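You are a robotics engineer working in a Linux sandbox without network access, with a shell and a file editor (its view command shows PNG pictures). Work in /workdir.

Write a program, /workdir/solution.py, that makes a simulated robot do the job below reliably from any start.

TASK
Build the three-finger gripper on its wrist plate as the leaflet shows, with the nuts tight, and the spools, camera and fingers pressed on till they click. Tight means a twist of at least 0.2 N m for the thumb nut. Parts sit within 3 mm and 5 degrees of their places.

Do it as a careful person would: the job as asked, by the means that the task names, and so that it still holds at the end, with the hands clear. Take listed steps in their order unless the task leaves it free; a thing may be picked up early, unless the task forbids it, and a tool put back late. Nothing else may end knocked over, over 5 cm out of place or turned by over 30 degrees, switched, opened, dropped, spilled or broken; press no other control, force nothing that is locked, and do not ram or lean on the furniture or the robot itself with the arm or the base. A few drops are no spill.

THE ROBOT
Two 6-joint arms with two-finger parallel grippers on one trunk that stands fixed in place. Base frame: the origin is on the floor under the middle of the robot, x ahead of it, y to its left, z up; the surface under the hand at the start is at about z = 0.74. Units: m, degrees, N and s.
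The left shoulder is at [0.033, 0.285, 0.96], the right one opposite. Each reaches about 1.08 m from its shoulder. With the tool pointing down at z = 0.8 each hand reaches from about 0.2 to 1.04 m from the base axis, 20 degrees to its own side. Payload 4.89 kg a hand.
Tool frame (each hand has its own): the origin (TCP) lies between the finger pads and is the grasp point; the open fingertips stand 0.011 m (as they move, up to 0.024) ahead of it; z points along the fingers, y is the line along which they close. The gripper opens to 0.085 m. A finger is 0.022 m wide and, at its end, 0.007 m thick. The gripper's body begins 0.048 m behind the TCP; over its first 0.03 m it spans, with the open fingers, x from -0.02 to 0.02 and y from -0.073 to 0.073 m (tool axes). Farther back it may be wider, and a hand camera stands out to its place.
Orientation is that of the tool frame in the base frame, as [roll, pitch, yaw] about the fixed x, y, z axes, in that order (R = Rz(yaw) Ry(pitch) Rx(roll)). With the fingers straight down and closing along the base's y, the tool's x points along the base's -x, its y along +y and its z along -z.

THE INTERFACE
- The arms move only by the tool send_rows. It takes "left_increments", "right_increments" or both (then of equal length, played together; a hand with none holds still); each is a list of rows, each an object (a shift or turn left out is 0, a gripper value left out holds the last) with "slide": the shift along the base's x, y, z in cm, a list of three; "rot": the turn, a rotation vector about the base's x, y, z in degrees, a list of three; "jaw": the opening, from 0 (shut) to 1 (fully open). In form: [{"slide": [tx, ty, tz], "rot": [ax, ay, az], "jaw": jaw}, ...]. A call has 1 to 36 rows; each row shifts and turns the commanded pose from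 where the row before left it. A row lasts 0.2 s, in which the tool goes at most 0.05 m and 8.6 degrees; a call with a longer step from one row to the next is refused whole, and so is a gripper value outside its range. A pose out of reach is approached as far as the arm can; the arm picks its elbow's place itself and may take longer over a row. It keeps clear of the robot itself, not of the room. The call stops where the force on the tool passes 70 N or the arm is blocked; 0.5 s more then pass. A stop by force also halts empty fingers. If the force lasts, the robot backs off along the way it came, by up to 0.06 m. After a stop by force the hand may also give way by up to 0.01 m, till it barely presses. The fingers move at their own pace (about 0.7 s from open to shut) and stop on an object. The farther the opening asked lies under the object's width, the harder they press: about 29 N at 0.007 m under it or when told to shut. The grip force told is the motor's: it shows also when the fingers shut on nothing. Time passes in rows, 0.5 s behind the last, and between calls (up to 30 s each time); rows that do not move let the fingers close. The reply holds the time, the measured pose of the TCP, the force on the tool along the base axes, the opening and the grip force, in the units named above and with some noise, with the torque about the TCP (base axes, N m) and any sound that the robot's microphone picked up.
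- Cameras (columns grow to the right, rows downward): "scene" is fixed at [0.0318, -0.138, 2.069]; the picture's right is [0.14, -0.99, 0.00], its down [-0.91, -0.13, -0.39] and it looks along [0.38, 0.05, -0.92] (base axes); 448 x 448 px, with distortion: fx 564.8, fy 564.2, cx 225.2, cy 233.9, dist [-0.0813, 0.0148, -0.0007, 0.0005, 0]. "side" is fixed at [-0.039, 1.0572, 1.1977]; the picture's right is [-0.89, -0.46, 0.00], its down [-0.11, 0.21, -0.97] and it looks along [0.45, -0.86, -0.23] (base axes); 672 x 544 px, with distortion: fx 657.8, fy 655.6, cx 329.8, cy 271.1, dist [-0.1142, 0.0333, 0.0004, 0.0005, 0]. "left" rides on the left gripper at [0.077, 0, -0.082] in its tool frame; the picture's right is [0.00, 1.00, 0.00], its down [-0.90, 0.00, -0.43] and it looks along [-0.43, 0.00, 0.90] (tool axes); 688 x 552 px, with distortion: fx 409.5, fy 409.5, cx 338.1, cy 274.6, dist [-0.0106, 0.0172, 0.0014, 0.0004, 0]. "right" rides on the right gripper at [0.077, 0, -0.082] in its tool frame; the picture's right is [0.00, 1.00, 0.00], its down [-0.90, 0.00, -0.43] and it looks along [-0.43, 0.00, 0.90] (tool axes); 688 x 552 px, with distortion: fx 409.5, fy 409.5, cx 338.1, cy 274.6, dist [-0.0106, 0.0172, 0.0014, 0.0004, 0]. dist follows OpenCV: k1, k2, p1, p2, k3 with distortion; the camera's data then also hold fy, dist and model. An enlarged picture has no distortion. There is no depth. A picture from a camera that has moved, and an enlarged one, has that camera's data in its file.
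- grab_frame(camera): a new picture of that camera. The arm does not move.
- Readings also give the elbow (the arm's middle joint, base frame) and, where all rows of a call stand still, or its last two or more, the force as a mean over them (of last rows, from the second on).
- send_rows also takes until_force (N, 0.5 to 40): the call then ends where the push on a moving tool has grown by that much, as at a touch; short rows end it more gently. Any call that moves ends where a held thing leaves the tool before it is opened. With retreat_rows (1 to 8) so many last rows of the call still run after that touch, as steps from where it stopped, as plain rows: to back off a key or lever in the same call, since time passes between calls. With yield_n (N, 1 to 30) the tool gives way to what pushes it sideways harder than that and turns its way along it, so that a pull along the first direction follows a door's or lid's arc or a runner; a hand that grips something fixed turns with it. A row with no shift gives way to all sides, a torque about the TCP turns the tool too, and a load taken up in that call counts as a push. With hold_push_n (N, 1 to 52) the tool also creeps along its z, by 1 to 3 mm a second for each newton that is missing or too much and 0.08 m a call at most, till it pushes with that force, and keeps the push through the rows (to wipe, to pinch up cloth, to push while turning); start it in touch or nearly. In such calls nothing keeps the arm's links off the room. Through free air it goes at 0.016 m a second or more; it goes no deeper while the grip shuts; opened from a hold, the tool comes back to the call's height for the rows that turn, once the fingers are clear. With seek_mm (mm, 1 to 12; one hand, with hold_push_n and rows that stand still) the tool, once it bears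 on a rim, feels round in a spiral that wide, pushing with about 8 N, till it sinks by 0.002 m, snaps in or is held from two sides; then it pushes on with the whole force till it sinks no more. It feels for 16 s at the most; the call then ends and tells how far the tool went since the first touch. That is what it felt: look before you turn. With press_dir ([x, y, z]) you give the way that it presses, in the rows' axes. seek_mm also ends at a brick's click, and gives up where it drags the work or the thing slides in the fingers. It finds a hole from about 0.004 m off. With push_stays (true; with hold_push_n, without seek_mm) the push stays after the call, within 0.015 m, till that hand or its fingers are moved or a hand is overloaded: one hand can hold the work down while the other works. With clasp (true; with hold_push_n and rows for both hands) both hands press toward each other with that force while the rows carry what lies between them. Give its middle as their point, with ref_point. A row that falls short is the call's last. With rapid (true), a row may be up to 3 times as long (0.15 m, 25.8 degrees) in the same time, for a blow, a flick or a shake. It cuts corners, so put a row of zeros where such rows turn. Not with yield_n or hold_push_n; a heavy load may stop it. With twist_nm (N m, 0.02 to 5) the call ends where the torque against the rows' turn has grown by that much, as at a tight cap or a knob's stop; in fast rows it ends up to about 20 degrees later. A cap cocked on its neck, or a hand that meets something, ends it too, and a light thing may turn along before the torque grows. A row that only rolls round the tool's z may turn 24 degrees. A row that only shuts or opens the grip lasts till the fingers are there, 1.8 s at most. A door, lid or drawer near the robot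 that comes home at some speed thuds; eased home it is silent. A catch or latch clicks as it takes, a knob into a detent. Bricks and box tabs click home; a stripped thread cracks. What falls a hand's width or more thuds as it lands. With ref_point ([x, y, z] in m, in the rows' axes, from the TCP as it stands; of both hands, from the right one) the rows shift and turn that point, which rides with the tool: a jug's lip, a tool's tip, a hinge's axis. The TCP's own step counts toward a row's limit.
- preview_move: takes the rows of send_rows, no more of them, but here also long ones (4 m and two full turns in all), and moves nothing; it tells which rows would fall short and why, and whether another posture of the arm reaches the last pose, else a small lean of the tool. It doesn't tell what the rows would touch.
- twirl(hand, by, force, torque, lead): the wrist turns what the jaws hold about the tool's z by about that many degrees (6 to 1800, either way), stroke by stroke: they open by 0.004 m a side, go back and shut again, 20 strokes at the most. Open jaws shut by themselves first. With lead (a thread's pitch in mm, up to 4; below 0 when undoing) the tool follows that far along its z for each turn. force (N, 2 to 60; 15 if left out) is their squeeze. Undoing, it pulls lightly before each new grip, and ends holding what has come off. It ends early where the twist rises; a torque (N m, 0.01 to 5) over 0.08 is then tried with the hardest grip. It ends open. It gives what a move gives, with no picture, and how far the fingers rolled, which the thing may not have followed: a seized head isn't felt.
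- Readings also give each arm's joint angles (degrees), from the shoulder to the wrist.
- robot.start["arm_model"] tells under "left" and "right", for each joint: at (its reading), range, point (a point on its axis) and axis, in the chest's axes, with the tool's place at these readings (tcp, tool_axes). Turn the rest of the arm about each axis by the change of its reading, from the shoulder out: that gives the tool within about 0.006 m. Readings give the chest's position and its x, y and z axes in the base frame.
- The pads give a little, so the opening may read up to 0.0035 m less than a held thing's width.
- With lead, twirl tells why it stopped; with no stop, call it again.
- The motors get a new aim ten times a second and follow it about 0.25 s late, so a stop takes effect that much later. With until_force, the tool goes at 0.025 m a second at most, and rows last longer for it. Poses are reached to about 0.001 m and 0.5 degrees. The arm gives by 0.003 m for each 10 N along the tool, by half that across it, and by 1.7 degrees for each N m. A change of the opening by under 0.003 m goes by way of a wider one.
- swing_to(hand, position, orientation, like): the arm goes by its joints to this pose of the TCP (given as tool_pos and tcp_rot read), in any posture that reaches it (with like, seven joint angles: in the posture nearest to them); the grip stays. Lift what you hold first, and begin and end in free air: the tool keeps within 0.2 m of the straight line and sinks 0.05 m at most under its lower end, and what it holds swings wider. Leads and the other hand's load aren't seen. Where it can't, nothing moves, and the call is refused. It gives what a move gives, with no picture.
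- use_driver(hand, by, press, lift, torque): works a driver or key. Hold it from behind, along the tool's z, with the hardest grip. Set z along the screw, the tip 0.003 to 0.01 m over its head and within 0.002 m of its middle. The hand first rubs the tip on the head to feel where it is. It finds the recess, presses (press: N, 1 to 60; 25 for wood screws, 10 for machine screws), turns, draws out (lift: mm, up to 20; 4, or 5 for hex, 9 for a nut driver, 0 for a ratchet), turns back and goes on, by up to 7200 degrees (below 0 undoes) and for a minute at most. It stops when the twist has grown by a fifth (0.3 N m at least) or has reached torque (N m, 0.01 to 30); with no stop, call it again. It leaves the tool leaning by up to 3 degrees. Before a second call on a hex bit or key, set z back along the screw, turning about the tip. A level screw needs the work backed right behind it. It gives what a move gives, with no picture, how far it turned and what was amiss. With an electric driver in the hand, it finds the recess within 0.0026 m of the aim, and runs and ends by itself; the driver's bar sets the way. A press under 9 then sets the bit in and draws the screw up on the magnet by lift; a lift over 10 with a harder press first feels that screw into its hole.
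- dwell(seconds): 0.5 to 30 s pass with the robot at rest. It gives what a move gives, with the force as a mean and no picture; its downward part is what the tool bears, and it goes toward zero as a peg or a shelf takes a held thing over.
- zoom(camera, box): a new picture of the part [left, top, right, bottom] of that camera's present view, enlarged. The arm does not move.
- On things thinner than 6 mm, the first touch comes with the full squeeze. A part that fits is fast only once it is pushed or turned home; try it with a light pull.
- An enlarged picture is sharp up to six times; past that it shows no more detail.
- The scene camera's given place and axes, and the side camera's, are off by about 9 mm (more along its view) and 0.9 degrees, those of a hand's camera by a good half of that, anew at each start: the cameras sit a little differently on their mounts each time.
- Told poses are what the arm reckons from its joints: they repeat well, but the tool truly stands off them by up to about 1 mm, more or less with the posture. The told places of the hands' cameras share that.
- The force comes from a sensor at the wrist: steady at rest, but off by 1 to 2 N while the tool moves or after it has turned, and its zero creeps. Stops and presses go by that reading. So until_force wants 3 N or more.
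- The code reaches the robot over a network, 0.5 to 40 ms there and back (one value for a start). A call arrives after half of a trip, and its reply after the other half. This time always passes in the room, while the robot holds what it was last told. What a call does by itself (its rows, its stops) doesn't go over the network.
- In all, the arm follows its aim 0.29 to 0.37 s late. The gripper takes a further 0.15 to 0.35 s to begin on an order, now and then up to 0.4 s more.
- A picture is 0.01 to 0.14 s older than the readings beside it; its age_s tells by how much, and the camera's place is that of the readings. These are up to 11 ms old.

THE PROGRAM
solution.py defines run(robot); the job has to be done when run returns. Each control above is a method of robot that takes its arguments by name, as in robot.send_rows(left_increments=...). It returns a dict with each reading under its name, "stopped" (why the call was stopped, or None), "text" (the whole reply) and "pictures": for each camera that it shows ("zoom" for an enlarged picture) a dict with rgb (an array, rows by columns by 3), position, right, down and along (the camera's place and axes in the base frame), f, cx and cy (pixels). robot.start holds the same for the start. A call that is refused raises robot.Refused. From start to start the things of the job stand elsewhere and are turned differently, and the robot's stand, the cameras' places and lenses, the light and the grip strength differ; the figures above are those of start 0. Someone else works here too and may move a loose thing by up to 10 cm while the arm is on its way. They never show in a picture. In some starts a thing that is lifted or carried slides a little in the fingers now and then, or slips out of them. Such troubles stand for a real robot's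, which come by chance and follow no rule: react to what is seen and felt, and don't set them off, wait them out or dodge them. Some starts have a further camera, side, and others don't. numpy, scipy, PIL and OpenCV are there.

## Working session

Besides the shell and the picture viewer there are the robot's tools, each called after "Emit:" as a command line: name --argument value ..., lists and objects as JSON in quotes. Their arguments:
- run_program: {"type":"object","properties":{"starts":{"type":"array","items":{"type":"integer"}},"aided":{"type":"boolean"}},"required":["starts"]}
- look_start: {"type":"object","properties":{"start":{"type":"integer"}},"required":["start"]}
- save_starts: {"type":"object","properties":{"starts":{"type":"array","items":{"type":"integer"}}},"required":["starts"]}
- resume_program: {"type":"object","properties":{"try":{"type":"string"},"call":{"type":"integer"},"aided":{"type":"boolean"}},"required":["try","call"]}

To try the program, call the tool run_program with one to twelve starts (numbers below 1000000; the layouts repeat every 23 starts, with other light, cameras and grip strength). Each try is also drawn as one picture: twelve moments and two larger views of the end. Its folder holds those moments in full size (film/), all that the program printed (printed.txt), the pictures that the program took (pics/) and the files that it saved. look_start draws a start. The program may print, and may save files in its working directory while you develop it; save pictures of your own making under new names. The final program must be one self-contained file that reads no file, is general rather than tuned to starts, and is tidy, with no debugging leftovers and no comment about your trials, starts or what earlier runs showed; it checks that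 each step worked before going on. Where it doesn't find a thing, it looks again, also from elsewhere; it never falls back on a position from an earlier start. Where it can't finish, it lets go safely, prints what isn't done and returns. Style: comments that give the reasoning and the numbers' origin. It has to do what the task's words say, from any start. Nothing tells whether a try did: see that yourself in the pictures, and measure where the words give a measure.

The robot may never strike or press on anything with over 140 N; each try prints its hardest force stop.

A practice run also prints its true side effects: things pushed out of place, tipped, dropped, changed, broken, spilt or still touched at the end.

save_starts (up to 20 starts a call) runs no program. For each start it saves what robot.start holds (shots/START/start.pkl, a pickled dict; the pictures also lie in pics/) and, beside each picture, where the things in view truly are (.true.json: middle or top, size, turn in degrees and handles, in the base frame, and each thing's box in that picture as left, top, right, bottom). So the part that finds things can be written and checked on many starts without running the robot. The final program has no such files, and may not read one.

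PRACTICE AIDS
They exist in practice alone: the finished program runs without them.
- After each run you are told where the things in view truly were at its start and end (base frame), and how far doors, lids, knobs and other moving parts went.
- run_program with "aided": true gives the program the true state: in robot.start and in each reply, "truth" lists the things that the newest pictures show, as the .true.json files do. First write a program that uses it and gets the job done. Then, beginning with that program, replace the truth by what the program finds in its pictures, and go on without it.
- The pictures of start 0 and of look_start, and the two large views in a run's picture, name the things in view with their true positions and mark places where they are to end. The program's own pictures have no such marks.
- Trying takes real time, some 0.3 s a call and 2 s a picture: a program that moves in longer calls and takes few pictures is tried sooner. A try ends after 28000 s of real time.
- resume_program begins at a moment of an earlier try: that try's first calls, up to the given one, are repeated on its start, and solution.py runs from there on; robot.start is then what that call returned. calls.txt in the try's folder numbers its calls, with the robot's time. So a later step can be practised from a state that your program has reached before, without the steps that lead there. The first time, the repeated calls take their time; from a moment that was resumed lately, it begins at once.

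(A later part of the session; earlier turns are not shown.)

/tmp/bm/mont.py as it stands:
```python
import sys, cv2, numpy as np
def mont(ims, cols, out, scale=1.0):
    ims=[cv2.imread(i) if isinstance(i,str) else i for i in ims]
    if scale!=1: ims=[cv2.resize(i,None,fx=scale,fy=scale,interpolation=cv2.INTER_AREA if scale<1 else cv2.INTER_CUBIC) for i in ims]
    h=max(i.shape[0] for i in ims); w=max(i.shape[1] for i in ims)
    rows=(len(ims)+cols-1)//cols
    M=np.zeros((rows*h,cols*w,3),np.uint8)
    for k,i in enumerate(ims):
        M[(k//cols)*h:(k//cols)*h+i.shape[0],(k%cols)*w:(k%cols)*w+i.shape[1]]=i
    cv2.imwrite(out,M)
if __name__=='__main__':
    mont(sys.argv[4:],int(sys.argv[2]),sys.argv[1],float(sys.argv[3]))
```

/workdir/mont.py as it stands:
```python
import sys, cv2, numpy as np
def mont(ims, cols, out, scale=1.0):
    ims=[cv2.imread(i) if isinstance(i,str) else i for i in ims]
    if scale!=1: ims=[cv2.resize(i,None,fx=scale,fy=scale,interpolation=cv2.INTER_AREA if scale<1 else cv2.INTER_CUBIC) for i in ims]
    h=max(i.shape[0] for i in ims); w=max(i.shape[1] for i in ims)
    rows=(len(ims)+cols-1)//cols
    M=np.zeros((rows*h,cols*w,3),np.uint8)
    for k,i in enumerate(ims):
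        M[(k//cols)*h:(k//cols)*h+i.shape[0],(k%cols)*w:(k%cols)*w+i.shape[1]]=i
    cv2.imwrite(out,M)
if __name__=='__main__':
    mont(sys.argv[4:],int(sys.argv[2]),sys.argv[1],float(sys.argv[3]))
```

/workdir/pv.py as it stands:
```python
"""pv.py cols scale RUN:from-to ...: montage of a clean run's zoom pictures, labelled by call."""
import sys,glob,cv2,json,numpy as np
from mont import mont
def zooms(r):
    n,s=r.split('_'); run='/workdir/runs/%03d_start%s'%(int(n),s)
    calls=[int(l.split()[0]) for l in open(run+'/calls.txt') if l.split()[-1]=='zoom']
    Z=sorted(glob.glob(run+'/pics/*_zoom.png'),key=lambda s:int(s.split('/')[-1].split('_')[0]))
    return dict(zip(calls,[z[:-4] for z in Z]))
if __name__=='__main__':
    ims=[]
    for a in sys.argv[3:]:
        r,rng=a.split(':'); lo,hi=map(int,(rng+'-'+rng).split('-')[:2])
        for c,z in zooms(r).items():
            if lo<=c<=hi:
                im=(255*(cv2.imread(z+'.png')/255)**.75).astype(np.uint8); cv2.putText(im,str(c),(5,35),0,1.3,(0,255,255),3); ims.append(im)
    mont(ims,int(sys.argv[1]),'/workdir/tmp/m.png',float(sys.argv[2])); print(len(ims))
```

View /workdir/tmp/e.png

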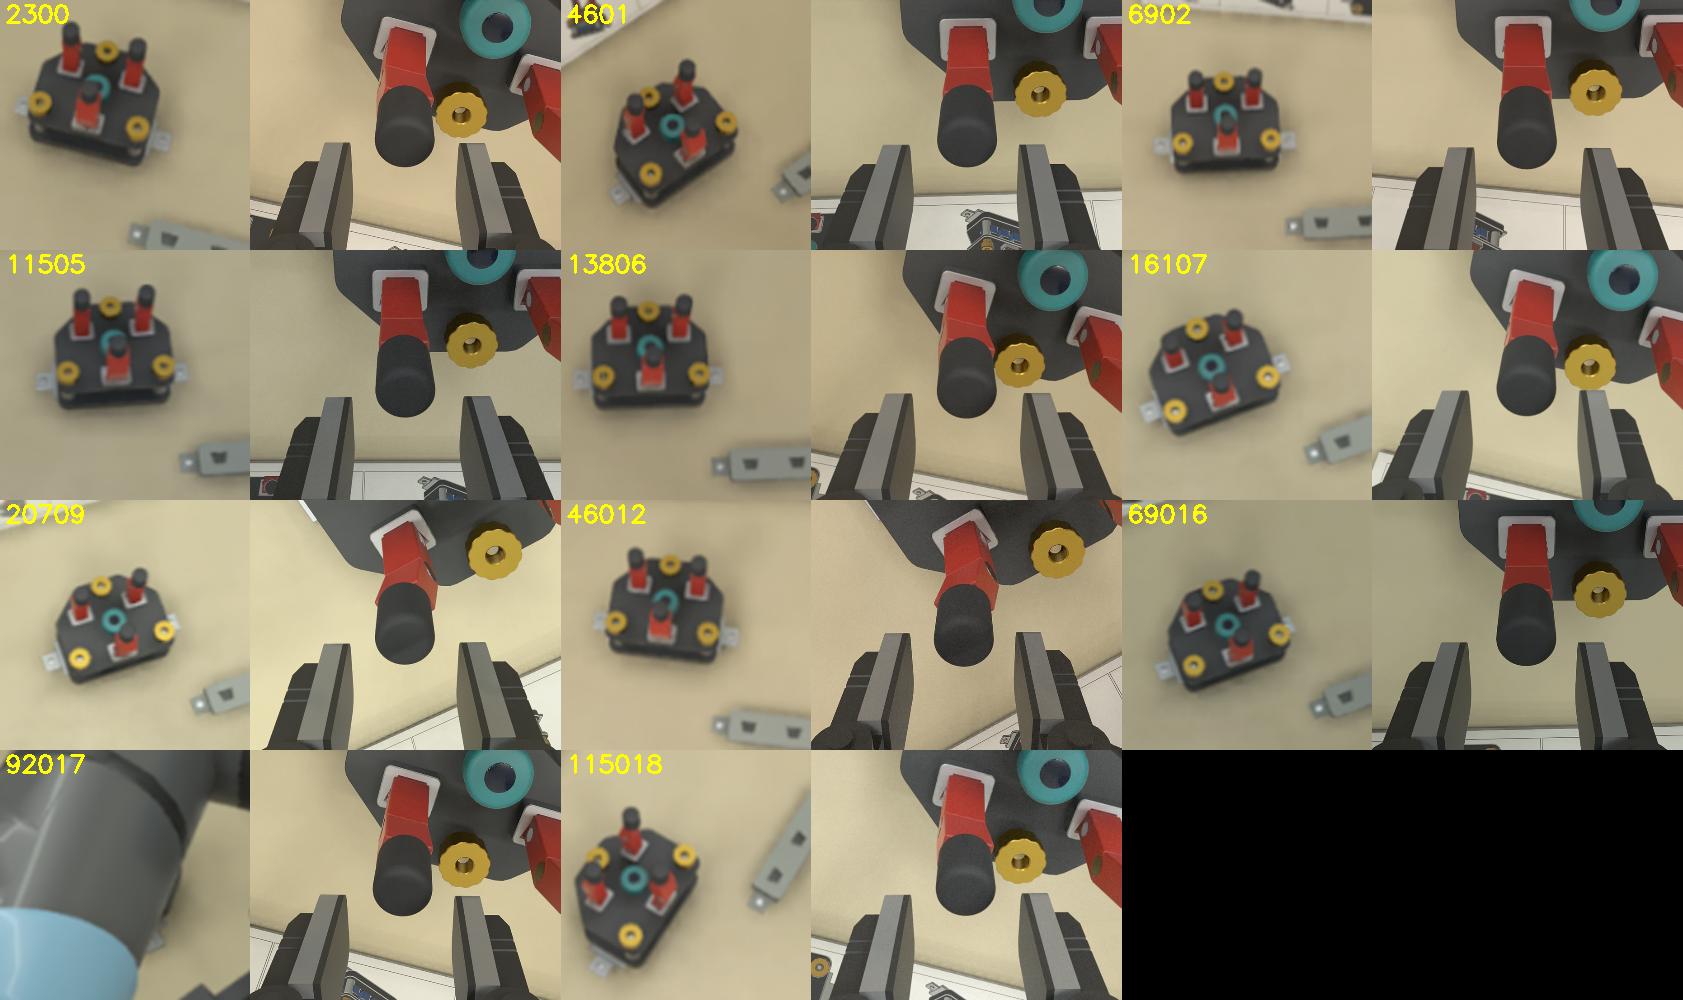

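```bash
cd /workdir && cmp solution.py tmp/clean_v3.py && cat runs/027_start23010/printed.txt && cat runs/027_start23010/calls.txt | cut -c1-200 && cat /tmp/t8.py && sed -n 1,220p src/h_job.py
```

```text
Stopped: the wrist plate does not show clearly
Not fitted: servo, servo, servo, spool, spool, spool, pillar, pillar, pillar, palm plate, thumb nut, thumb nut, thumb nut, camera, thumb, finger, finger, finger tip, finger tip, finger tip
1 4.0 s send_rows
2 6.2 s send_rows
3 6.2 s zoom
4 13.8 s send_rows
5 13.8 s zoom
6 16.9 s send_rows
7 16.9 s zoom
8 21.4 s send_rows
9 21.4 s zoom
10 22.8 s send_rows
11 22.8 s zoom
12 25.6 s send_rows
13 25.6 s zoom
14 28.4 s send_rows
15 28.4 s zoom
16 32.9 s send_rows
17 32.9 s zoom
18 34.5 s send_rows
19 34.5 s zoom
20 39.1 s send_rows
21 39.1 s zoom
22 42.2 s send_rows
23 42.2 s zoom
24 46.6 s send_rows
25 46.6 s zoom
26 48.1 s send_rows
27 48.1 s zoom
28 54.2 s send_rows
import sys,time; sys.path.insert(0,'/workdir')
from rp import *
r=sys.argv[1]; ims=[]
_adj=core.adjust
def adj(sights,spread,search,*a,**k):
    n=_adj(sights,spread,search,*a,**k)
    if len(spread)==21:
        S=sights(n); print(r,len(S),n[:12].round(1),np.round([Outline(*s).support() for s in S],2),np.round([s[0].grain for s in S],2),flush=True)
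        if len(S)==5:
            for s in S[:3]: ims.append(draw(s[0],[s[1:3]]))
            ims.append(draw(S[3][0],[S[3][1:3],S[4][1:3]]))
    return n
core.adjust=adj
j=Job(Fake(r))
try: j.prepare(); print('ok',len(j.bench.loose),j.bench.plate[:3,3],j.right.error)
except Setback as e: print(e)
mont(ims,4,'tmp/m.png',.55)


# ------------------------------------------------------------------------------------------------
# The job
# ------------------------------------------------------------------------------------------------

TIGHT = 0.2                 # N m, as the task asks
PITCH = 1.25                # of the M8 studs
THREAD = 8.0                # a nut that is put on meets the thread this far above its seat
CLEARANCE = 13.0            # over things on the way: it covers the arm's lag and errors of sight
STEEPEST = 62               # tilted farther than this, the wrist comes too near the table
ANYWHERE = (0, -0.35, 0.35)     # grips at the middle of a part's waist and near both its ends
# Wide pictures of these places, counted from the wrist plate, cover the table within reach.
SURVEY = [(130, 300), (-130, 300), (130, 0), (130, -330), (-130, -330), (-130, 0)]


def way_out(tool):
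    """The most nearly upward direction in which the pads slide past what is between them."""
    way = UP - tool[2, 1] * tool[:3, 1]
    return way / length(way)


def widest(tool, width, things):
    """How wide the jaws may open round a part without touching its neighbours."""
    return width + max((11, 8, 5), key=lambda extra: hand_room(tool, width + extra, things, 1.8))


class Job:
    """One arm works at a time, while the other waits at its rest."""

    def __init__(self, robot):
        self.robot, self.bench = robot, Bench()
        self.right, self.left = Arm(robot, "right"), Arm(robot, "left")
        self.arm = self.left
        self.held = None            # the part between the fingers, in the tool's frame
        self.fast = False           # whether the part of the present step has been made fast
        self.taken_from = np.zeros(3)
        self.last_seen = None       # where to begin looking for a part that has gone missing
        self.tried = []             # the tool's poses at the present step's grips so far
        self.stumped = 0            # how often in the present step there was no part to be had
        self.misses = dict.fromkeys(KINDS.values(), 0)      # searches in vain

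    # Moving ---------------------------------------------------------------------------------------

    def use(self, arm):
        if arm is not self.arm:
            self.travel(self.arm.rest)
        self.arm = arm

    def reaches(self, arm, pose):
        """Whether the arm gets there and stays clear of the one that waits."""
        other = self.left if arm is self.right else self.right
        hand = carry(pose, [(0, 0, 0), (0, 0, -242)])[:, :2]
        return (arm.posture(pose)[0] > 4 and length(hand - other.base[:2]).min() > 400
                and length(hand - other.rest[:2, 3]).min() > 280)

    def clear_height(self, pose, opening):
        """The least height, from the pose upward, at which arm and load have room to travel."""
        things, held, least = self.bench.obstacles() + [LOOSE_LAYER], self.held, CLEARANCE - 1
        while pose[2, 3] < TABLE + 410 and (
                self.arm.room(pose, opening, things, CLEARANCE) < least
                or held and gap([(held.kind.shape, pose @ held.pose)], things, CLEARANCE) < least):
            pose = shift(z=8) @ pose
        return pose[2, 3]

    def travel(self, goal, opening=None, exactly=True):
        """Goes up, across and down to the goal, no higher than it takes to clear everything."""
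        arm = self.arm
        way = [arm.pose] + arm.sweep(arm.pose, goal)
        heights = ndimage.maximum_filter1d(
            [self.clear_height(pose, max(arm.opening, opening or 0)) for pose in way], 3)
        heights = np.minimum(np.maximum.accumulate(heights),
                             np.maximum.accumulate(heights[::-1])[::-1])
        way = [raised(pose, z) for pose, z in zip(way, heights)]
        # The arm lags by a third of a second; a still row keeps it from cutting the corners.
        stops = [arm.pose, way[0]] + way + [way[-1], goal]
        arm.follow([row for a, b in zip(stops, stops[1:]) for row in line(a, b, 49)], opening)
        if exactly and not near(arm.pose, goal, 3, 2):
            arm.move(goal)
            if not near(arm.pose, goal, 3, 2):
                raise Setback("the arm fell short")

    def over(self, point, height, yaw):
        """Goes above a point with open jaws, or as near to that as the arm reaches."""
        arm, point = self.arm, np.array([point[0], point[1], TABLE + height])
        inward = (arm.base + [480, -150 * arm.side, 0] - point) * [1, 1, 0]
        for share in np.linspace(0, 1, 40):
            goal = pointing_down(point + share * inward, yaw)
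            if self.reaches(arm, goal):
                goal = raised(goal, self.clear_height(goal, FULL_OPENING))
                if self.reaches(arm, goal):
                    break
        self.travel(goal, FULL_OPENING, exactly=False)

    # Looking --------------------------------------------------------------------------------------

    def find_fixtures(self, ahead):
        """Looks for the fixtures with the scene camera, or else from the right hand, high over
        the middle of the table and so far ahead of its rest."""
        if ahead is None:
            rows, columns = self.robot.start["pictures"]["scene"]["rgb"].shape[:2]
            reply = self.robot.zoom(camera="scene", box=[0, 0, columns, rows])
            self.bench.overview(Picture(reply["pictures"]["zoom"]))
        else:
            arm = self.right
            arm.follow(arm.sweep(arm.pose, shift(ahead, 240, 100) @ arm.rest))
            picture = arm.picture(arm.pose[:3, 3], np.inf)
            arm.follow(arm.sweep(arm.pose, arm.rest))
            self.bench.overview(picture)

    def calibrate(self, swing):
        """Finds how the hand's camera sits on its mount from three views of the wrist plate and one
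        of the robot's own finger pads. Returns the plate's pose as this arm reckons it."""
        arm, bench, views = self.arm, self.bench, []
        for yaw, height in ((0, 250), (-60, 190), (60, 190)):
            centre = carry(bench.plate, (0, 10, 45))
            self.over(centre, height, arm.bearing(centre) + yaw + swing)
            views.append(arm.picture(centre, 220 if views else 300))
            if not yaw:
                arm.wood = table_colour(views[0])
                tones = Tones(views[0], arm.wood)
                bench.move_plate(tones.compare(CLAMPED_WRIST, bench.plate, "dark", 70)[1])
        arm.open_to(35)
        pads = arm.picture(carry(arm.pose, (5, 0, 5)), 90)
        jaws, pads.jaws = pads.jaws, []

        def sights(numbers):
            """Six numbers for the mount, six for the plate, three for each view's own error."""
            mount, plate = nudged(np.eye(4), numbers), nudged(bench.plate, numbers[6:])
            things = [(view, WRIST, shift(*error) @ plate)
                      for view, error in zip(views, numbers[12:].reshape(3, 3))]
            return [(picture, shape, picture.pose @ inverse(picture.told @ mount) @ pose, ())
                    for picture, shape, pose in things + [(pads, PAD, jaw) for _, jaw in jaws]]

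        def support(numbers, count):
            return min(Outline(*sight).support() for sight in sights(numbers)[:count])

        spread = [4, 4, 8, 0.5, 0.5, 0.5, 10, 10, 1, 0.05, 0.05, 5] + [0.25] * 9
        # The mount errs most along the view, so the fit is begun from several depths.
        rough = max((adjust(lambda numbers: sights(numbers)[:3], spread, 25, (6, 4, 2, 1, 0.5),
                            depth * np.eye(21)[2]) for depth in (-24, -12, 0, 12, 24)),
                    key=lambda numbers: support(numbers, 3))
        numbers = adjust(sights, spread, 3, numbers=rough)
        note("calibrated", arm.name, numbers[:12], support(numbers, 5))
        if support(numbers, 5) < 0.62:
            raise Setback("the wrist plate does not show clearly")
        arm.mount = nudged(np.eye(4), numbers)
        return nudged(bench.plate, numbers[6:])

    def prepare(self):
        """Finds the fixtures, calibrates both hands' cameras and surveys the table."""
        bench, survey, place = self.bench, [], None
        for arm in (self.left, self.right):
            arm.follow(arm.sweep(arm.pose, arm.rest))
        first_that_works(self.find_fixtures, (None, 0, 120, -80))
        for arm, spots in ((self.left, SURVEY[:2]), (self.right, SURVEY[2:])):
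            self.use(arm)
            plate = first_that_works(self.calibrate, (0, 25, -25))
            # Both arms are made to agree on where the plate is.
            place = np.r_[plate[:2, 3], TABLE] if place is None else place
            arm.error = place - plate[:3, 3]
            note("error", arm.error)
            bench.move_plate(shift(*arm.error) @ plate)
            for spot in spots:
                self.over(place + [*spot, 0], 300, 0)
                survey.append((arm.picture(place + [*spot, 0], 520), arm.wood))
        bench.refine([picture for picture, _ in survey])
        for picture, wood in survey:
            bench.notice(picture, wood)
            show(picture, [part.body for part in bench.loose])
        bench.map_clutter(survey)
        self.last_seen = place
        note("found", len(bench.loose), "clutter", [(c.middle - place)[:2].round() for c, _ in bench.clutter])

    def views(self, point, height, width, swing=0):
        """Slanting pictures of a place from three sides, by the arm on whose side it is."""
        self.use(self.left if point[1] > 120 else self.right)
        for yaw in self.arm.bearing(point) + swing + np.array([0, -100, 100]):
            self.over(point - carry(turn(z=yaw), (80, 0, 0)), point[2] - TABLE + height, yaw)
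            yield self.arm.picture(point, width)

    def examine(self, kind, point, swing):
        """Looks closely at a place, and notes the part of that kind if one lies there."""
        known = self.bench.known()
        views = [Tones(picture, self.arm.wood, known, kind.side_tone)
                 for picture in self.views(point, 140, 3.2 * kind.shape.radius + 95, swing)]
        score, part = identify(views, kind, point, known, self.bench.fixtures())
        # Where both ends look alike: a part that topples lies with its top the way that it went.
        went = part.middle - self.taken_from
        if kind.reversible and part.pose[:3, 2] @ (went + length(went) * UP + UP) < 0:
            part.turn_over()
        note("  examined", kind.name, point, score, part.middle, lean(part.pose))
        show_all(views, [(*part.body, known)], examine=(kind.name, point, self.arm.wood), known=known)
        if score > 1:
            self.bench.add(part)

    def suspects(self, kind, place, swing):
        """The unexplained patches of a kind's colour round a place: in how many of three views
        each one shows, and where it is."""
        bench, patches = self.bench, []
        for picture in self.views(place, 260, 480, swing):
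            bench.notice(picture, self.arm.wood,
                         lambda part: part.kind is kind or bench.surplus(part.kind) > 0)
            tones = Tones(picture, self.arm.wood, bench.known(), kind.side_tone)
            show(picture, [], search=(kind.name, place, self.arm.wood), known=bench.obstacles())
            spots = tones.spots(kind.side_tone, 12, kind.glimpse)
            patches.append([spot for spot, radius, _ in spots
                            if radius < 1.7 * kind.shape.radius and bench.within(spot)])
        return ranked((sum(any(length(spot - other) < kind.shape.radius for other in others)
                           for others in patches), spot) for spots in patches for spot in spots)

    def search(self, kind):
        """Looks for a missing part: where it was last, then all over the table. After a search in
        vain it looks from other sides, and also follows up what shows in one view only."""
        bench, examined, swing = self.bench, [], (0, 45, -45)[self.misses[kind] % 3]
        places = sorted((bench.plate[:3, 3] + [*spot, 0] for spot in SURVEY + [(0, 0)]),
                        key=lambda place: length(place - self.last_seen))
        for place in [np.r_[self.last_seen[:2], TABLE]] + places:
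            for count, spot in self.suspects(kind, place, swing):
                likely = count > 1 or self.misses[kind] or length((spot - self.last_seen)[:2]) < 120
```

```bash
cd /workdir && export OMP_NUM_THREADS=1 && timeout 60 python pv.py 5 0.45 27_23010:1-28 && cp tmp/m.png tmp/m1.png && timeout 200 python /tmp/t8.py 27_23010; cat shots/23010/pics/000_scene.true.json | head -c 1500
```

```text
13
27_23010 3 [ -2.    6.3 -11.9  -0.7  -0.    0.4  22.1   9.4  -0.3  -0.    0.   -1.6] [0.12 0.35 0.  ] [0.56 0.52 0.63]
27_23010 3 [ 1.5 -0.8  6.3  0.2  0.3 -0.1 -9.1 -2.4  0.1  0.  -0.  -6.8] [0.57 0.   0.  ] [0.56 0.52 0.63]
27_23010 3 [ 1.4 -0.8  6.2  0.2  0.3 -0.1 -8.7 -2.5  0.1  0.  -0.  -6.2] [0.56 0.   0.  ] [0.56 0.52 0.63]
27_23010 3 [ 0.6 -1.   3.9  0.2  0.2  0.1 -2.9 -3.6  0.1  0.   0.  -0.1] [0.28 0.   0.  ] [0.56 0.52 0.63]
27_23010 3 [ 1.3 -0.8  5.5  0.2  0.2 -0.1 -7.7 -2.3  0.1  0.  -0.  -4. ] [0.53 0.   0.  ] [0.56 0.52 0.63]
27_23010 5 [  0.1   4.4 -10.9  -1.1   0.1  -0.5  29.    4.9  -0.3  -0.   -0.   -0.8] [0.14 0.34 0.   0.45 0.45] [0.56 0.52 0.63 0.57 0.57]
27_23010 3 [ 0.7  1.8 -7.7 -0.4 -0.3 -0.3 -1.2 11.  -0.2 -0.  -0.  -0.8] [0.54 0.29 0.  ] [0.6  0.54 0.67]
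27_23010 3 [-1.3  2.  -3.  -0.3 -0.3 -0.2 -0.8  7.5 -0.1  0.  -0.  -0.8] [0.54 0.24 0.  ] [0.6  0.54 0.67]
27_23010 3 [-1.   2.2 -4.3 -0.2 -0.  -0.   0.5  2.4 -0.1 -0.   0.  -0.8] [0.56 0.2  0.  ] [0.6  0.54 0.67]
27_23010 3 [-0.6  0.6 -1.8 -0.1 -0.1 -0.   1.1  0.9 -0.   0.   0.  -0.8] [0.59 0.17 0.  ] [0.6  0.54 0.67]
27_23010 3 [-0.6  0.6 -1.8 -0.1 -0.1 -0.   1.1  0.9 -0.   0.   0.  -0.8] [0.59 0.17 0.  ] [0.6  0.54 0.67]
27_23010 5 [ 0.4  1.5 -5.9 -0.4 -0.1 -0.5  2.4 12.9 -0.3 -0.   0.  -0.5] [0.54 0.29 0.   0.69 0.68] [0.6  0.54 0.67 0.55 0.55]
27_23010 3 [ -1.4   3.2 -10.7  -0.6  -0.    0.2  11.2   8.   -0.2  -0.    0.   -1.8] [0.2 0.  0. ] [0.57 0.52 0.57]
27_23010 3 [-1.5  2.4 -7.7 -0.4 -0.1  0.2 11.   5.6 -0.2 -0.   0.  -4.5] [0.21 0.   0.  ] [0.57 0.52 0.57]
27_23010 3 [ 1.4  0.3  0.3  0.   0.2 -0.1 -8.3  3.9 -0.  -0.   0.   2.8] [0.24 0.   0.  ] [0.57 0.52 0.57]
27_23010 3 [-0.5 -0.2  0.2  0.  -0.1  0.   2.9 -1.7  0.   0.  -0.  -1.9] [0.1 0.  0. ] [0.57 0.52 0.57]
27_23010 3 [-0.5 -0.2  0.2  0.  -0.1  0.   2.9 -1.7  0.   0.  -0.  -1.9] [0.1 0.  0. ] [0.57 0.52 0.57]
27_23010 5 [-0.1  1.6 -5.5 -0.8  0.2 -0.4 19.4  6.7 -0.6 -0.   0.  -1.1] [0.21 0.   0.   0.59 0.63] [0.57 0.52 0.57 0.61 0.61]
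the wrist plate does not show clearly
{"time_s": 0.0, "things": [{"name": "servo motor", "centre": [0.768, 0.025, 0.762], "size": [0.02, 0.04, 0.045], "yaw": 69.0, "tilt": 0, "foot_top_z": [0.74, 0.785], "box": [127, 137, 140, 155]}, {"name": "spacer pillar", "centre": [0.491, -0.235, 0.761], "size": [0.018, 0.018, 0.042], "yaw": 164.0, "tilt": 0, "foot_top_z": [0.74, 0.782], "box": [234, 221, 241, 231]}, {"name": "servo motor", "centre": [0.498, 0.021, 0.762], "size": [0.02, 0.04, 0.045], "yaw": 135.0, "tilt": 0, "foot_top_z": [0.74, 0.785], "box": [134, 229, 152, 244]}, {"name": "spacer pillar", "centre": [0.662, -0.191, 0.761], "size": [0.018, 0.018, 0.042], "yaw": 164.0, "tilt": 0, "foot_top_z": [0.74, 0.782], "box": [209, 164, 216, 174]}, {"name": "servo motor", "centre": [0.395, 0.095, 0.762], "size": [0.02, 0.04, 0.045], "yaw": 159.0, "tilt": 0, "foot_top_z": [0.74, 0.785], "box": [111, 273, 129, 284]}, {"name": "spacer pillar", "centre": [0.45, -0.013, 0.761], "size": [0.018, 0.018, 0.042], "yaw": 156.0, "tilt": 0, "foot_top_z": [0.74, 0.782], "box": [154, 248, 163, 257]}, {"name": "palm plate", "centre": [0.716, -0.462, 0.753], "size": [0.14, 0.113, 0.026], "yaw": -19.0, "tilt": 0, "foot_top_z": [0.74, 0.766], "box": [282, 118, 323, 167]}, {"name": "finger tip", "centre": [0.543, -0.264, 0.752], "size": [0.019, 0.019, 0.024], "yaw": -117.0, "tilt": 0, "foot_top_z": [0.74, 0.764], "box": [241, 203, 249, 211]}, {"name": "finger tip", "centre": [0.748, -0.167, 0.752], "size": [0.019, 0.019, 0.024], "yaw": 4
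```

View /workdir/tmp/m1.png

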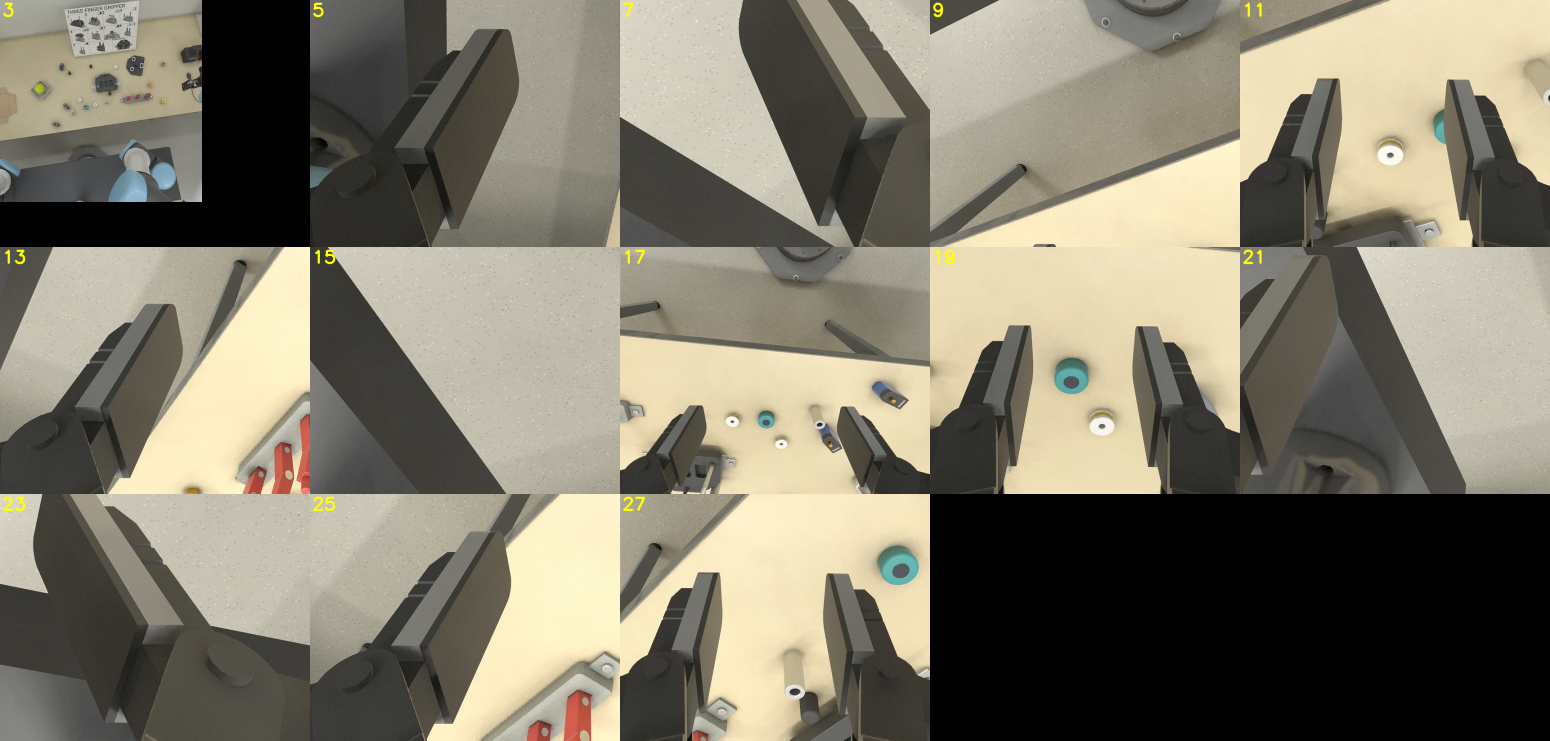

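View /workdir/tmp/m.png

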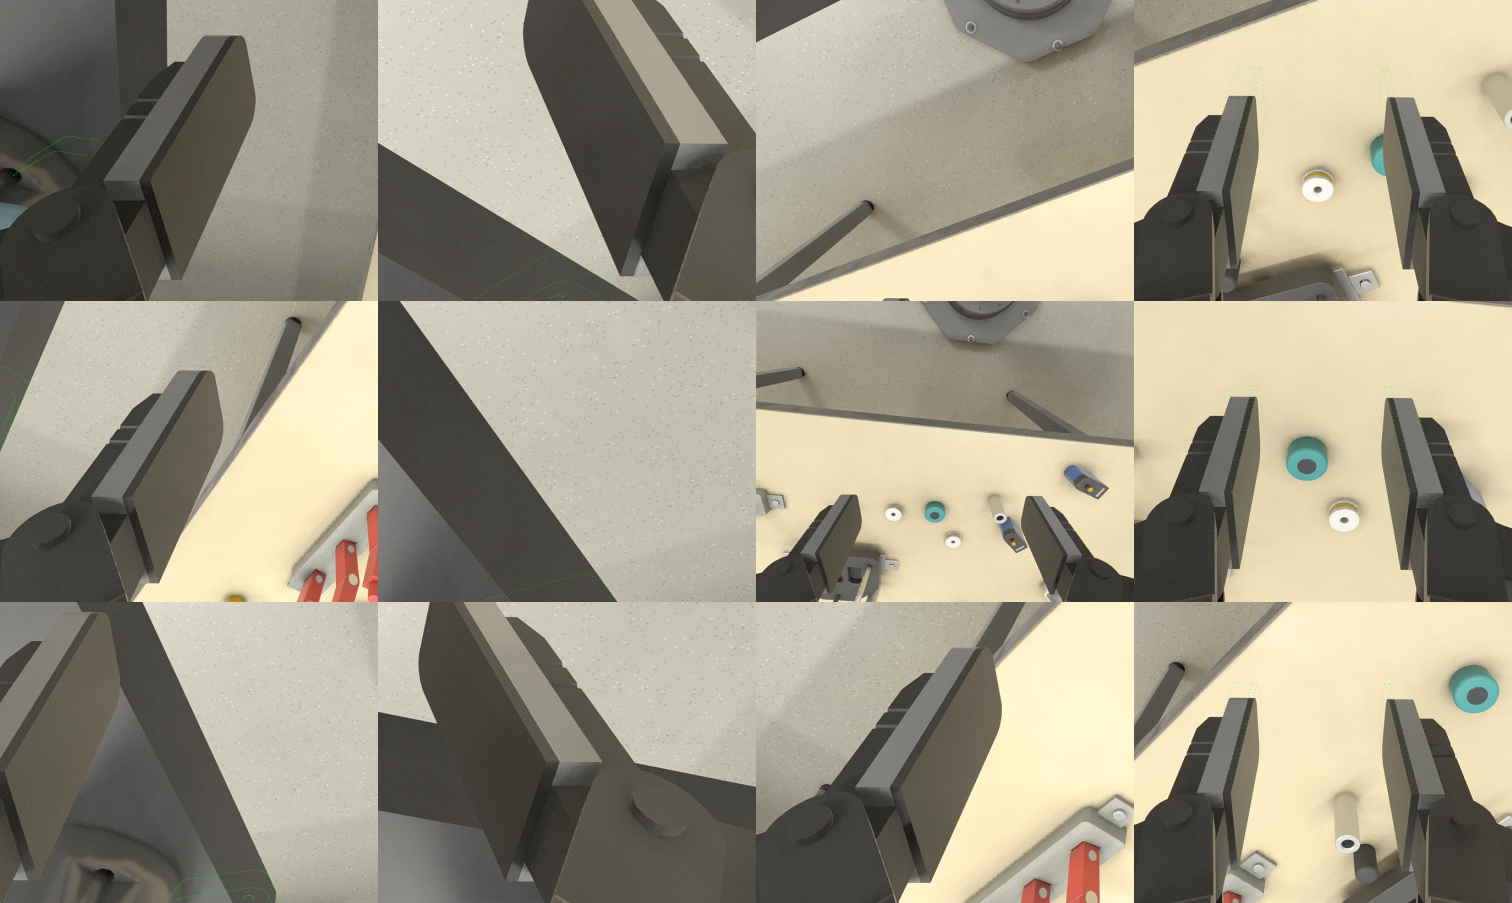

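```bash
cd /workdir && sed -n 1,150p src/g_bench.py && cat src/e_find.py && cat rp.py
```

```text
# ------------------------------------------------------------------------------------------------
# What stands on the bench
# ------------------------------------------------------------------------------------------------

def slab(xs, ys, zs):
    return Shape([(block(xs, ys, zs), None)], spacing=1000), np.eye(4)


TABLE_TOP = slab((-1500, 1500), (-1500, 1500), (0, TABLE))
ROBOT_STAND = slab((-300, 185), (-700, 700), (0, 805))
# Loose parts may be moved at any time, so the hands travel above the tallest of them everywhere.
LOOSE_LAYER = slab((0, 1500), (-1500, 1500), (0, TABLE + SERVO.height - 3))


class Part:
    """One part of the kit, and where it is thought to be."""

    def __init__(self, kind, pose):
        self.kind, self.pose = kind, pose

    @property
    def body(self):
        return self.kind.shape, self.pose

    @property
    def middle(self):
        return carry(self.pose, self.kind.shape.middle)

    @property
    def standing(self):
        """Whether it is upright on the table or in the rack."""
        return lean(self.pose) < 1 and self.pose[2, 3] < TABLE + RACK_FLOOR + 1

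    def is_at(self, pose, distance=2.0, angle=3.5):
        off = inverse(pose) @ self.pose
        turned = lean(off) if self.kind.round else length(turn_between(pose, self.pose))
        middle = self.kind.shape.middle
        return length(carry(off, middle) - middle) < distance and turned < angle

    def turn_over(self):
        middle = self.kind.shape.middle
        self.pose = self.pose @ shift(*middle) @ turn(y=180) @ shift(*-middle)

    def clashes(self, others):
        """Whether one of the others takes up the room where this part was thought to be."""
        return any(length(other.middle - self.middle) < 10 or gap([self.body], [other.body], 0) < -4
                   for other in others)


def guesses(tones, tone, spot, radius, area):
    """The kinds and poses of standing parts that might explain a patch of colour."""
    for kind in KINDS.values():
        if kind.tone == tone and kind.area[0] < area < kind.area[1]:
            poses = tones.best(kind.shape, tone, spot, 0.6 * radius + 12, 360 if kind.round else 12)
            yield from ((kind, pose) for score, pose in poses[:2] if score > 0.5)


def judge(tones, kind, pose):
    """Fits a guess to the edges. Returns a score, over 1 for a true part, and the part."""
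    picture, shape = tones.picture, kind.shape
    pose, support = fit([picture], shape, pose, [4, 4, 0, 0, 0, 0 if kind.round else 10], 0,
                        tones.cover, reaches=(4, 2.5, 1.5, 0.8, 0.5))
    if (Outline(picture, shape, pose, tones.cover).share < 0.5
            or not picture.contains(picture.project(carry(pose, shape.corners))).all()
            or gap([(shape, pose)], tones.cover, 0) < -4):
        return 0.0, None
    return support * tones.compare(shape, pose, kind.tone)[0] / kind.clarity, Part(kind, pose)


def crossing(pictures, points):
    """The point nearest to the sight lines from each picture's camera to its point."""
    rays = [point - picture.pose[:3, 3] for picture, point in zip(pictures, points)]
    across = [1.001 * np.eye(3) - np.outer(ray, ray) / (ray @ ray) for ray in rays]
    return np.linalg.solve(sum(across), sum(plane @ point for plane, point in zip(across, points)))


def identify(views, kind, point, known, fixtures):
    """Finds a part near the point, however it lies, in the Tones of pictures from several sides.
    Returns a score, over 1 for a true part, and the part."""
    shape, pictures = kind.shape, [tones.picture for tones in views]

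    def colours(pose):
        return np.mean([tones.compare(shape, pose, kind.side_tone)[0] for tones in views])

    def turned(pose, angles):
        return nudged(pose, np.r_[0, 0, 0, angles], shape.middle)

    def above_table(pose):
        return max(pose, grounded(shape, pose), key=lambda pose: pose[2, 3])

    def placed(pose, reach):
        """The pose shifted to where its colours suit all views."""
        points = [carry(tones.compare(shape, pose, kind.side_tone, reach)[1], shape.middle)
                  for tones in views]
        pose = above_table(shift(*crossing(pictures, points) - carry(pose, shape.middle)) @ pose)
        return colours(pose), pose

    def improved(score, pose):
        """The pose turned, in ever smaller steps, till its colours suit no better."""
        for angle in (12, 12, 6, 6, 3) if shape is PALM else (24, 12, 12, 6):
            for axis in np.eye(3)[:3 - kind.round]:
                score, pose = ranked([(score, pose)]
                                     + [placed(turned(pose, pose[:3, :3] @ axis * way), 6)
                                        for way in (angle, -angle)])[0]
        return score, pose

    def fitted(pose, spread):
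        pose, support = fit(pictures, shape, pose, spread, 0, known,
                            reaches=(6, 6, 4, 2.5, 1.5, 0.8, 0.5))
        # It has to rest on something, and only a loose thing can have given way to it. The shapes
        # have no holes, so a finger in a slot or a socket seems to be in deeper.
        possible = (gap([(shape, pose)], known + [TABLE_TOP]) < 3
                    and gap([(shape, pose)], fixtures + [TABLE_TOP]) > -3 - 5 * kind.top_heavy)
        return possible * support * colours(pose) / min(kind.clarity, 0.45), pose

    trials = []
    for side in kind.undersides:
        rest = above_table(turned(shift(*point - shape.middle), turn_onto(side, -UP)))
        step = 360 if kind.round and abs(side[2]) == 1 else 15 if shape is PALM else 30
        trials += ranked(placed(turned(rest, yaw * UP), 15 + shape.radius)
                         for yaw in range(0, 360, step))[:max(2, 6 // len(kind.undersides))]
    found = [(0.0, shift(*point))]
    for score, pose in [improved(*trial) for trial in ranked(trials)[:8] if trial[0] > 0.4]:
        if score > 0.55:
            score, pose = fitted(pose, [4, 4, 4, 12, 12, 12])
            # Resting on the table is likelier than any other attitude, and is known more exactly.
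            if kind.round:
                pose = pose @ turn(z=azimuth(-pose[2, :3]))
            side = min(kind.undersides @ pose[:3, :3].T, key=lambda side: side[2])
            level = grounded(shape, turned(pose, turn_onto(side, -UP)))
            level_score, level = fitted(level, [2, 2, 0.1, 0, 0, 5])
            found += [(0.9 * score, pose), (level_score, grounded(shape, level))]
    score, pose = ranked(found)[0]
    return score, Part(kind, pose)


class Bench:
    """The poses of the wrist plate, the rack and the leaflet, the loose parts, the fitted ones by
    the numbers of their steps, and whatever else stands about."""

    def __init__(self):
        self.plate = self.rack = self.leaflet = None
        self.loose, self.fitted, self.clutter = [], {}, []

    def assembly(self):
        return [(CLAMPED_WRIST, self.plate)] + [part.body for part in self.fitted.values()]

    def fixtures(self):

# ------------------------------------------------------------------------------------------------
# Finding things by their colours
# ------------------------------------------------------------------------------------------------

PAINTS = ("dark", "gold", "red", "blue", "teal")     # tones that look alike from all sides


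def ramp(values, none, full):
    return np.clip((values - none) / (full - none), 0, 1).astype(np.float32)


def table_colour(picture):
    """The commonest warm colour: the bare wood. Colours are judged against it, which takes out
    the light and the camera's cast."""
    rgb = picture.smooth[::3, ::3].reshape(-1, 3) + 4
    red, blue = np.log(rgb[:, 0] / rgb[:, 1]), np.log(rgb[:, 2] / rgb[:, 1])
    warm = (rgb[:, 1] > 50) & (red - blue > 0.2) & (red - blue < 0.8) & (abs(red - 0.1) < 0.2)
    if warm.mean() < 0.03:
        raise Setback("the table is not in view")
    counts, edges = np.histogram(blue[warm], 45, (-0.7, 0.2))
    mode = edges[ndimage.gaussian_filter1d(counts * 1.0, 1).argmax()] + 0.01
    return np.median(rgb[warm & (abs(blue - mode) < 0.05)], axis=0)


def tone_maps(picture, wood):
    """For each tone, how well each pixel has it, from 0 to 1."""
    relative = (picture.smooth + 4) / wood
    red, blue = (np.log(relative[..., k] / relative[..., 1]) for k in (0, 2))
    light = relative.mean(2)
    bare = ramp(abs(red), 0.12, 0.07) * ramp(blue, 0.13, 0.08) * ramp(blue, -0.22, -0.14)
    # The lamps light the table unevenly, so brightness is set against the wood nearby.
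    lit = (bare * (light > 0.6))[::8, ::8] + 1e-4
    nearby = ndimage.gaussian_filter(lit * (light[::8, ::8] - 1) * (lit > 0.01), 8)
    light = light / cv2.resize(1 + nearby / ndimage.gaussian_filter(lit, 8), tuple(picture.size))
    plain = ramp(abs(red + 0.08), 0.3, 0.2)
    sheen = 0.4 * blue.clip(0, 0.3)         # black plastic mirrors the lamps, and turns bluish
    # Each ramp lies between the parts' own colours and those of the wood, in light and in shade.
    return {"any": 1 - bare * ramp(light, 0.42, 0.52),
            "dark": ramp(light - sheen, 0.52, 0.4) * plain * ramp(blue, -0.4, -0.25),
            "pale": ramp(light, 0.5, 0.62) * ramp(blue, 0.07, 0.15) * ramp(blue, 0.7, 0.55) * plain,
            "gold": ramp(blue, -0.2, -0.4) * ramp(red, -0.04, 0.03) * ramp(red, 0.6, 0.45),
            "red": ramp(red, 0.35, 0.55) * ramp(blue, -0.2, -0.05),
            "blue": ramp(blue - 0.3 * (light - 0.6).clip(0), 0.29, 0.37),
            "teal": ramp(red, -0.35, -0.55) * ramp(blue, 0.6, 0.45) * ramp(blue, 0, 0.1)}


def fill(canvas, pixels, value):
    hull = cv2.convexHull(np.round(pixels * 16).astype(np.int32))
    cv2.fillConvexPoly(canvas, hull, value, shift=4)


def paint(picture, shape, pose):
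    """How the shape would look: the corner of its patch in the picture, and masks for its tones,
    for its holes and for a halo round it."""
    scale = picture.focal / length(carry(pose, shape.middle) - picture.pose[:3, 3])
    blur, halo = 1 + round(scale), 4 + round(3 * scale)
    extent = picture.project(carry(pose, shape.corners)).clip(-300, picture.size + 300)
    corner = np.floor(extent.min(0)).astype(int) - halo
    canvas = np.zeros((np.ceil(extent.max(0)).astype(int) + halo + 1 - corner)[::-1], np.uint8)
    tones = ("", None, "hole", "pale") + PAINTS
    placed = [(carry(pose, points), tone) for points, tone in shape.solids]
    upright = abs(pose[2, 2]) > 0.7
    top = max(points[:, 2].max() for points, _ in placed)
    for points, tone in sorted(placed, key=lambda solid: solid[0][:, 2].max() if upright
                               else -length(solid[0].mean(0) - picture.pose[:3, 3])):
        colour = tone if tone in tones else "pale" if tone == "steel" and not upright else None
        fill(canvas, picture.project(points) - corner, tones.index(colour))
        upper = points[points[:, 2] > (top if tone == "steel" else points[:, 2].max()) - 2]
        if tone in ("steel", "rim") and len(upper):
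            fill(canvas, picture.project(upper) - corner, tones.index("pale"))
            if tone == "rim":
                fill(canvas, picture.project(0.7 * upper + 0.3 * upper.mean(0)) - corner, 1)
    for points, facing in shape.marks:
        black = shape in (SPOOL, PILLAR) or (shape, facing) == (CAMERA, 1)     # a bore, or the lens
        if black and facing * pose[2, 2] > 0.7:
            fill(canvas, picture.project(carry(pose, points)) - corner, tones.index("hole"))
    away = cv2.distanceTransform((canvas == 0).astype(np.uint8), cv2.DIST_L2, 3)
    masks = {tone: canvas == k for k, tone in enumerate(tones) if tone}
    masks["halo"] = (away > blur) & (away <= halo)
    # A sliver is lost in the lens's blur.
    return corner, {tone: mask.astype(np.float32) for tone, mask in masks.items()
                    if ndimage.binary_erosion(mask).any()}


class Tones:
    """A picture's tones, less what things already known account for. Where a tone is `sought`,
    known things of other tones hide only what lies behind them."""

    def __init__(self, picture, wood, known=(), sought=None):
        self.picture, self.sought = picture, sought
        self.maps = tone_maps(picture, wood)
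        # Per pixel: how high the nearest known surface is, and whether it accounts for the tone.
        self.floor = np.full(picture.rgb.shape[:2], TABLE - 1, np.float32)
        self.spent = np.zeros_like(self.floor)
        self.cover = []
        for body in picture.jaws + list(known):
            self.explain(*body)

    def explain(self, shape, pose):
        self.cover.append((shape, pose))
        picture, eye = self.picture, self.picture.pose[:3, 3]
        for (points, tone), planes in zip(shape.solids, shape.planes):
            seen = carry(inverse(picture.pose) @ pose, points)
            front, back = seen[seen[:, 2] > 20], seen[seen[:, 2] <= 20, None]
            if not len(front):
                continue
            # A solid that reaches behind the camera is cut off before it.
            cut = front + (back - front) * ((20 - front[:, 2:]) / (back - front)[..., 2:])
            covered = np.zeros(self.floor.shape, np.uint8)
            fill(covered, picture.pixels(np.vstack([front, *cut])), 1)
            where = cv2.dilate(covered, np.ones((5, 5))).nonzero()
            if self.sought:
                rays = (picture.locate(np.c_[where[::-1]], eye[2] - 1) - eye) @ pose[:3, :3]
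                away = planes @ inverse(pose) @ picture.pose[:, 3]
                depths = away[away > 0] / np.maximum(-rays @ planes[away > 0, :3].T, 1e-6)
                z = np.maximum(eye[2] - depths.max(1, initial=0), carry(pose, points)[:, 2].min())
                nearer = z > self.floor[where]
                where = where[0][nearer], where[1][nearer]
                self.floor[where] = z[nearer]
            else:
                self.floor[where] = eye[2]
            self.spent[where] = self.sought in (None, tone) or tone not in PAINTS

    def spots(self, tone, height, least=60):
        """The patches of a tone, taken to lie that high over what is under them: each one's
        middle, radius and area, the largest first."""
        _, labels, boxes, middles = cv2.connectedComponentsWithStats(
            (self.maps[tone] - self.spent > 0.5).astype(np.uint8))
        spots = []
        for label in np.flatnonzero(boxes[:, 4] > 20)[1:]:
            z = np.median(self.floor[labels == label]) + height
            point = self.picture.locate(middles[label], z)
            scale = self.picture.focal / carry(inverse(self.picture.pose), point)[2]
            spots.append((point, boxes[label, 2:4].max() / 2 / scale, boxes[label, 4] / scale ** 2))
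        return sorted((spot for spot in spots if spot[2] > least), key=lambda spot: -spot[2])

    def compare(self, shape, pose, tone, reach=0.0):
        """How well the shape's colours suit the picture, from 0 to 1, at the best place within
        reach, and its pose there. `tone` is its main one, which holes and halo must lack."""
        corner, masks = paint(self.picture, shape, pose)
        if tone not in masks:
            return 0.0, pose
        middle = carry(pose, shape.middle)
        span = round(reach * self.picture.focal / length(middle - self.picture.pose[:3, 3]))
        size = np.array(masks[tone].shape[::-1]) + 2 * span

        def window(image):
            offset = np.float32([[1, 0, span - corner[0]], [0, 1, span - corner[1]]])
            return cv2.warpAffine(image, offset, tuple(size), flags=cv2.INTER_NEAREST)

        floor = window(self.floor)
        # Of an upright steel part, only the top has its tone.
        level = middle[2] + (tone == "pale") * abs(pose[2, 2]) * shape.height / 2
        visible = ((floor > 0) & (floor < max(level, TABLE))).astype(np.float32)
        telling = visible * (1 - window(self.spent))
        total, weights = 0.0, 0.0
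        for name, mask in masks.items():
            if name == "blue" != tone:      # from above, the blue sides are too dim to tell
                name = "any"
            opening = telling if name in (tone, "halo") else visible
            has = window(self.maps[name]) if name in self.maps else 1 - window(self.maps[tone])
            agrees, shown = (cv2.matchTemplate(image * opening, mask / mask.sum(), cv2.TM_CCORR)
                             for image in (has, 1))
            # What is hidden tells nothing, but the main tone has to be seen.
            doubt = 0.5 * (1 - shown) if name == tone else 0.02
            share = (agrees + (0.2 if name == tone else 0.6) * doubt) / (shown + doubt)
            weight = 2 if name == tone else 0.5 if (name, tone) == ("hole", "pale") else 1
            total, weights = total + weight * np.log(share.clip(0.02, 1)), weights + weight
        row, column = np.unravel_index(total.argmax(), total.shape)
        pixel = self.picture.project(middle) + [column - span, row - span]
        moved = self.picture.locate(pixel, middle[2]) - middle
        return float(np.exp(total.max() / weights)), shift(*moved) @ pose

    def best(self, shape, tone, spot, reach, step):
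        """The scores and poses of the shape standing near a spot, at all headings, best first."""
        trials = [shift(*spot[:2], TABLE) @ turn(z=angle) @ shift(*-shape.middle[:2])
                  for angle in np.arange(0, 360, step)]
        return ranked(self.compare(shape, pose, tone, reach) for pose in trials)
"""Replays prepare() on the pictures of a clean run."""
from st import *
from pv import zooms
import json, os
class Fake:
    class Refused(Exception): pass
    def __init__(s,r):
        n=int(r.split('_')[1]); s.start=pickle.load(open(f'/workdir/shots/{n if os.path.exists(f"/workdir/shots/{n}") else n%23}/start.pkl','rb')); s.Z=iter(zooms(r).values()); s.r=dict(s.start)
    def send_rows(s,**k):
        for a in ('left','right'):
            for row in k.get(a+'_increments',[]):
                s.r[a+'_tool_pos']=np.add(s.r[a+'_tool_pos'],np.array(row['slide'])/100)
                s.r[a+'_tcp_rot']=(Rotation.from_rotvec(row['rot'],degrees=True)*Rotation.from_euler('xyz',s.r[a+'_tcp_rot'],degrees=True)).as_euler('xyz',degrees=True)
                if 'jaw' in row: s.r[a+'_grip_width']=row['jaw']*.085
        return dict(s.r)
    def zoom(s,**k): return {**s.r,'pictures':{'zoom':data(next(s.Z))}}
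def data(z): return {**json.load(open(z+'.json')),'rgb':cv2.imread(z+'.png')[:,:,::-1]}
names={id(v):k for k,v in vars(core).items() if isinstance(v,Shape)}
class P(pickle.Pickler):
    def persistent_id(s,o):
        if isinstance(o,Shape) and id(o) in names: return ('g',names[id(o)])
        if isinstance(o,Kind): return ('k',o.name)
        if isinstance(o,Fake): return ('r','')
def job(r,steps=0,keep=None):
    f=f'/workdir/tmp/job_{r}.pkl'
    if not os.path.exists(f): j=Job(Fake(r)); j.prepare(); P(open(f,'wb')).dump(j)
    j=U(open(f,'rb')).load(); b=j.bench
    for q in range(steps):
        k=KINDS[STEPS[q][0]]; b.loose.remove(max(b.supply(k),key=lambda p:length(p.middle[:2]-keep) if keep else 0)); b.fitted[q]=Part(k,b.seat(q))
    return j
def pic(j,r,call,opening=85,arm='right'):
    a=getattr(j,arm); p=Picture(data(zooms(r)[call]),a.mount,a.error); p.jaws=jaw_bodies(p.told@inverse(HAND_CAMERA),opening+.3); return p
```

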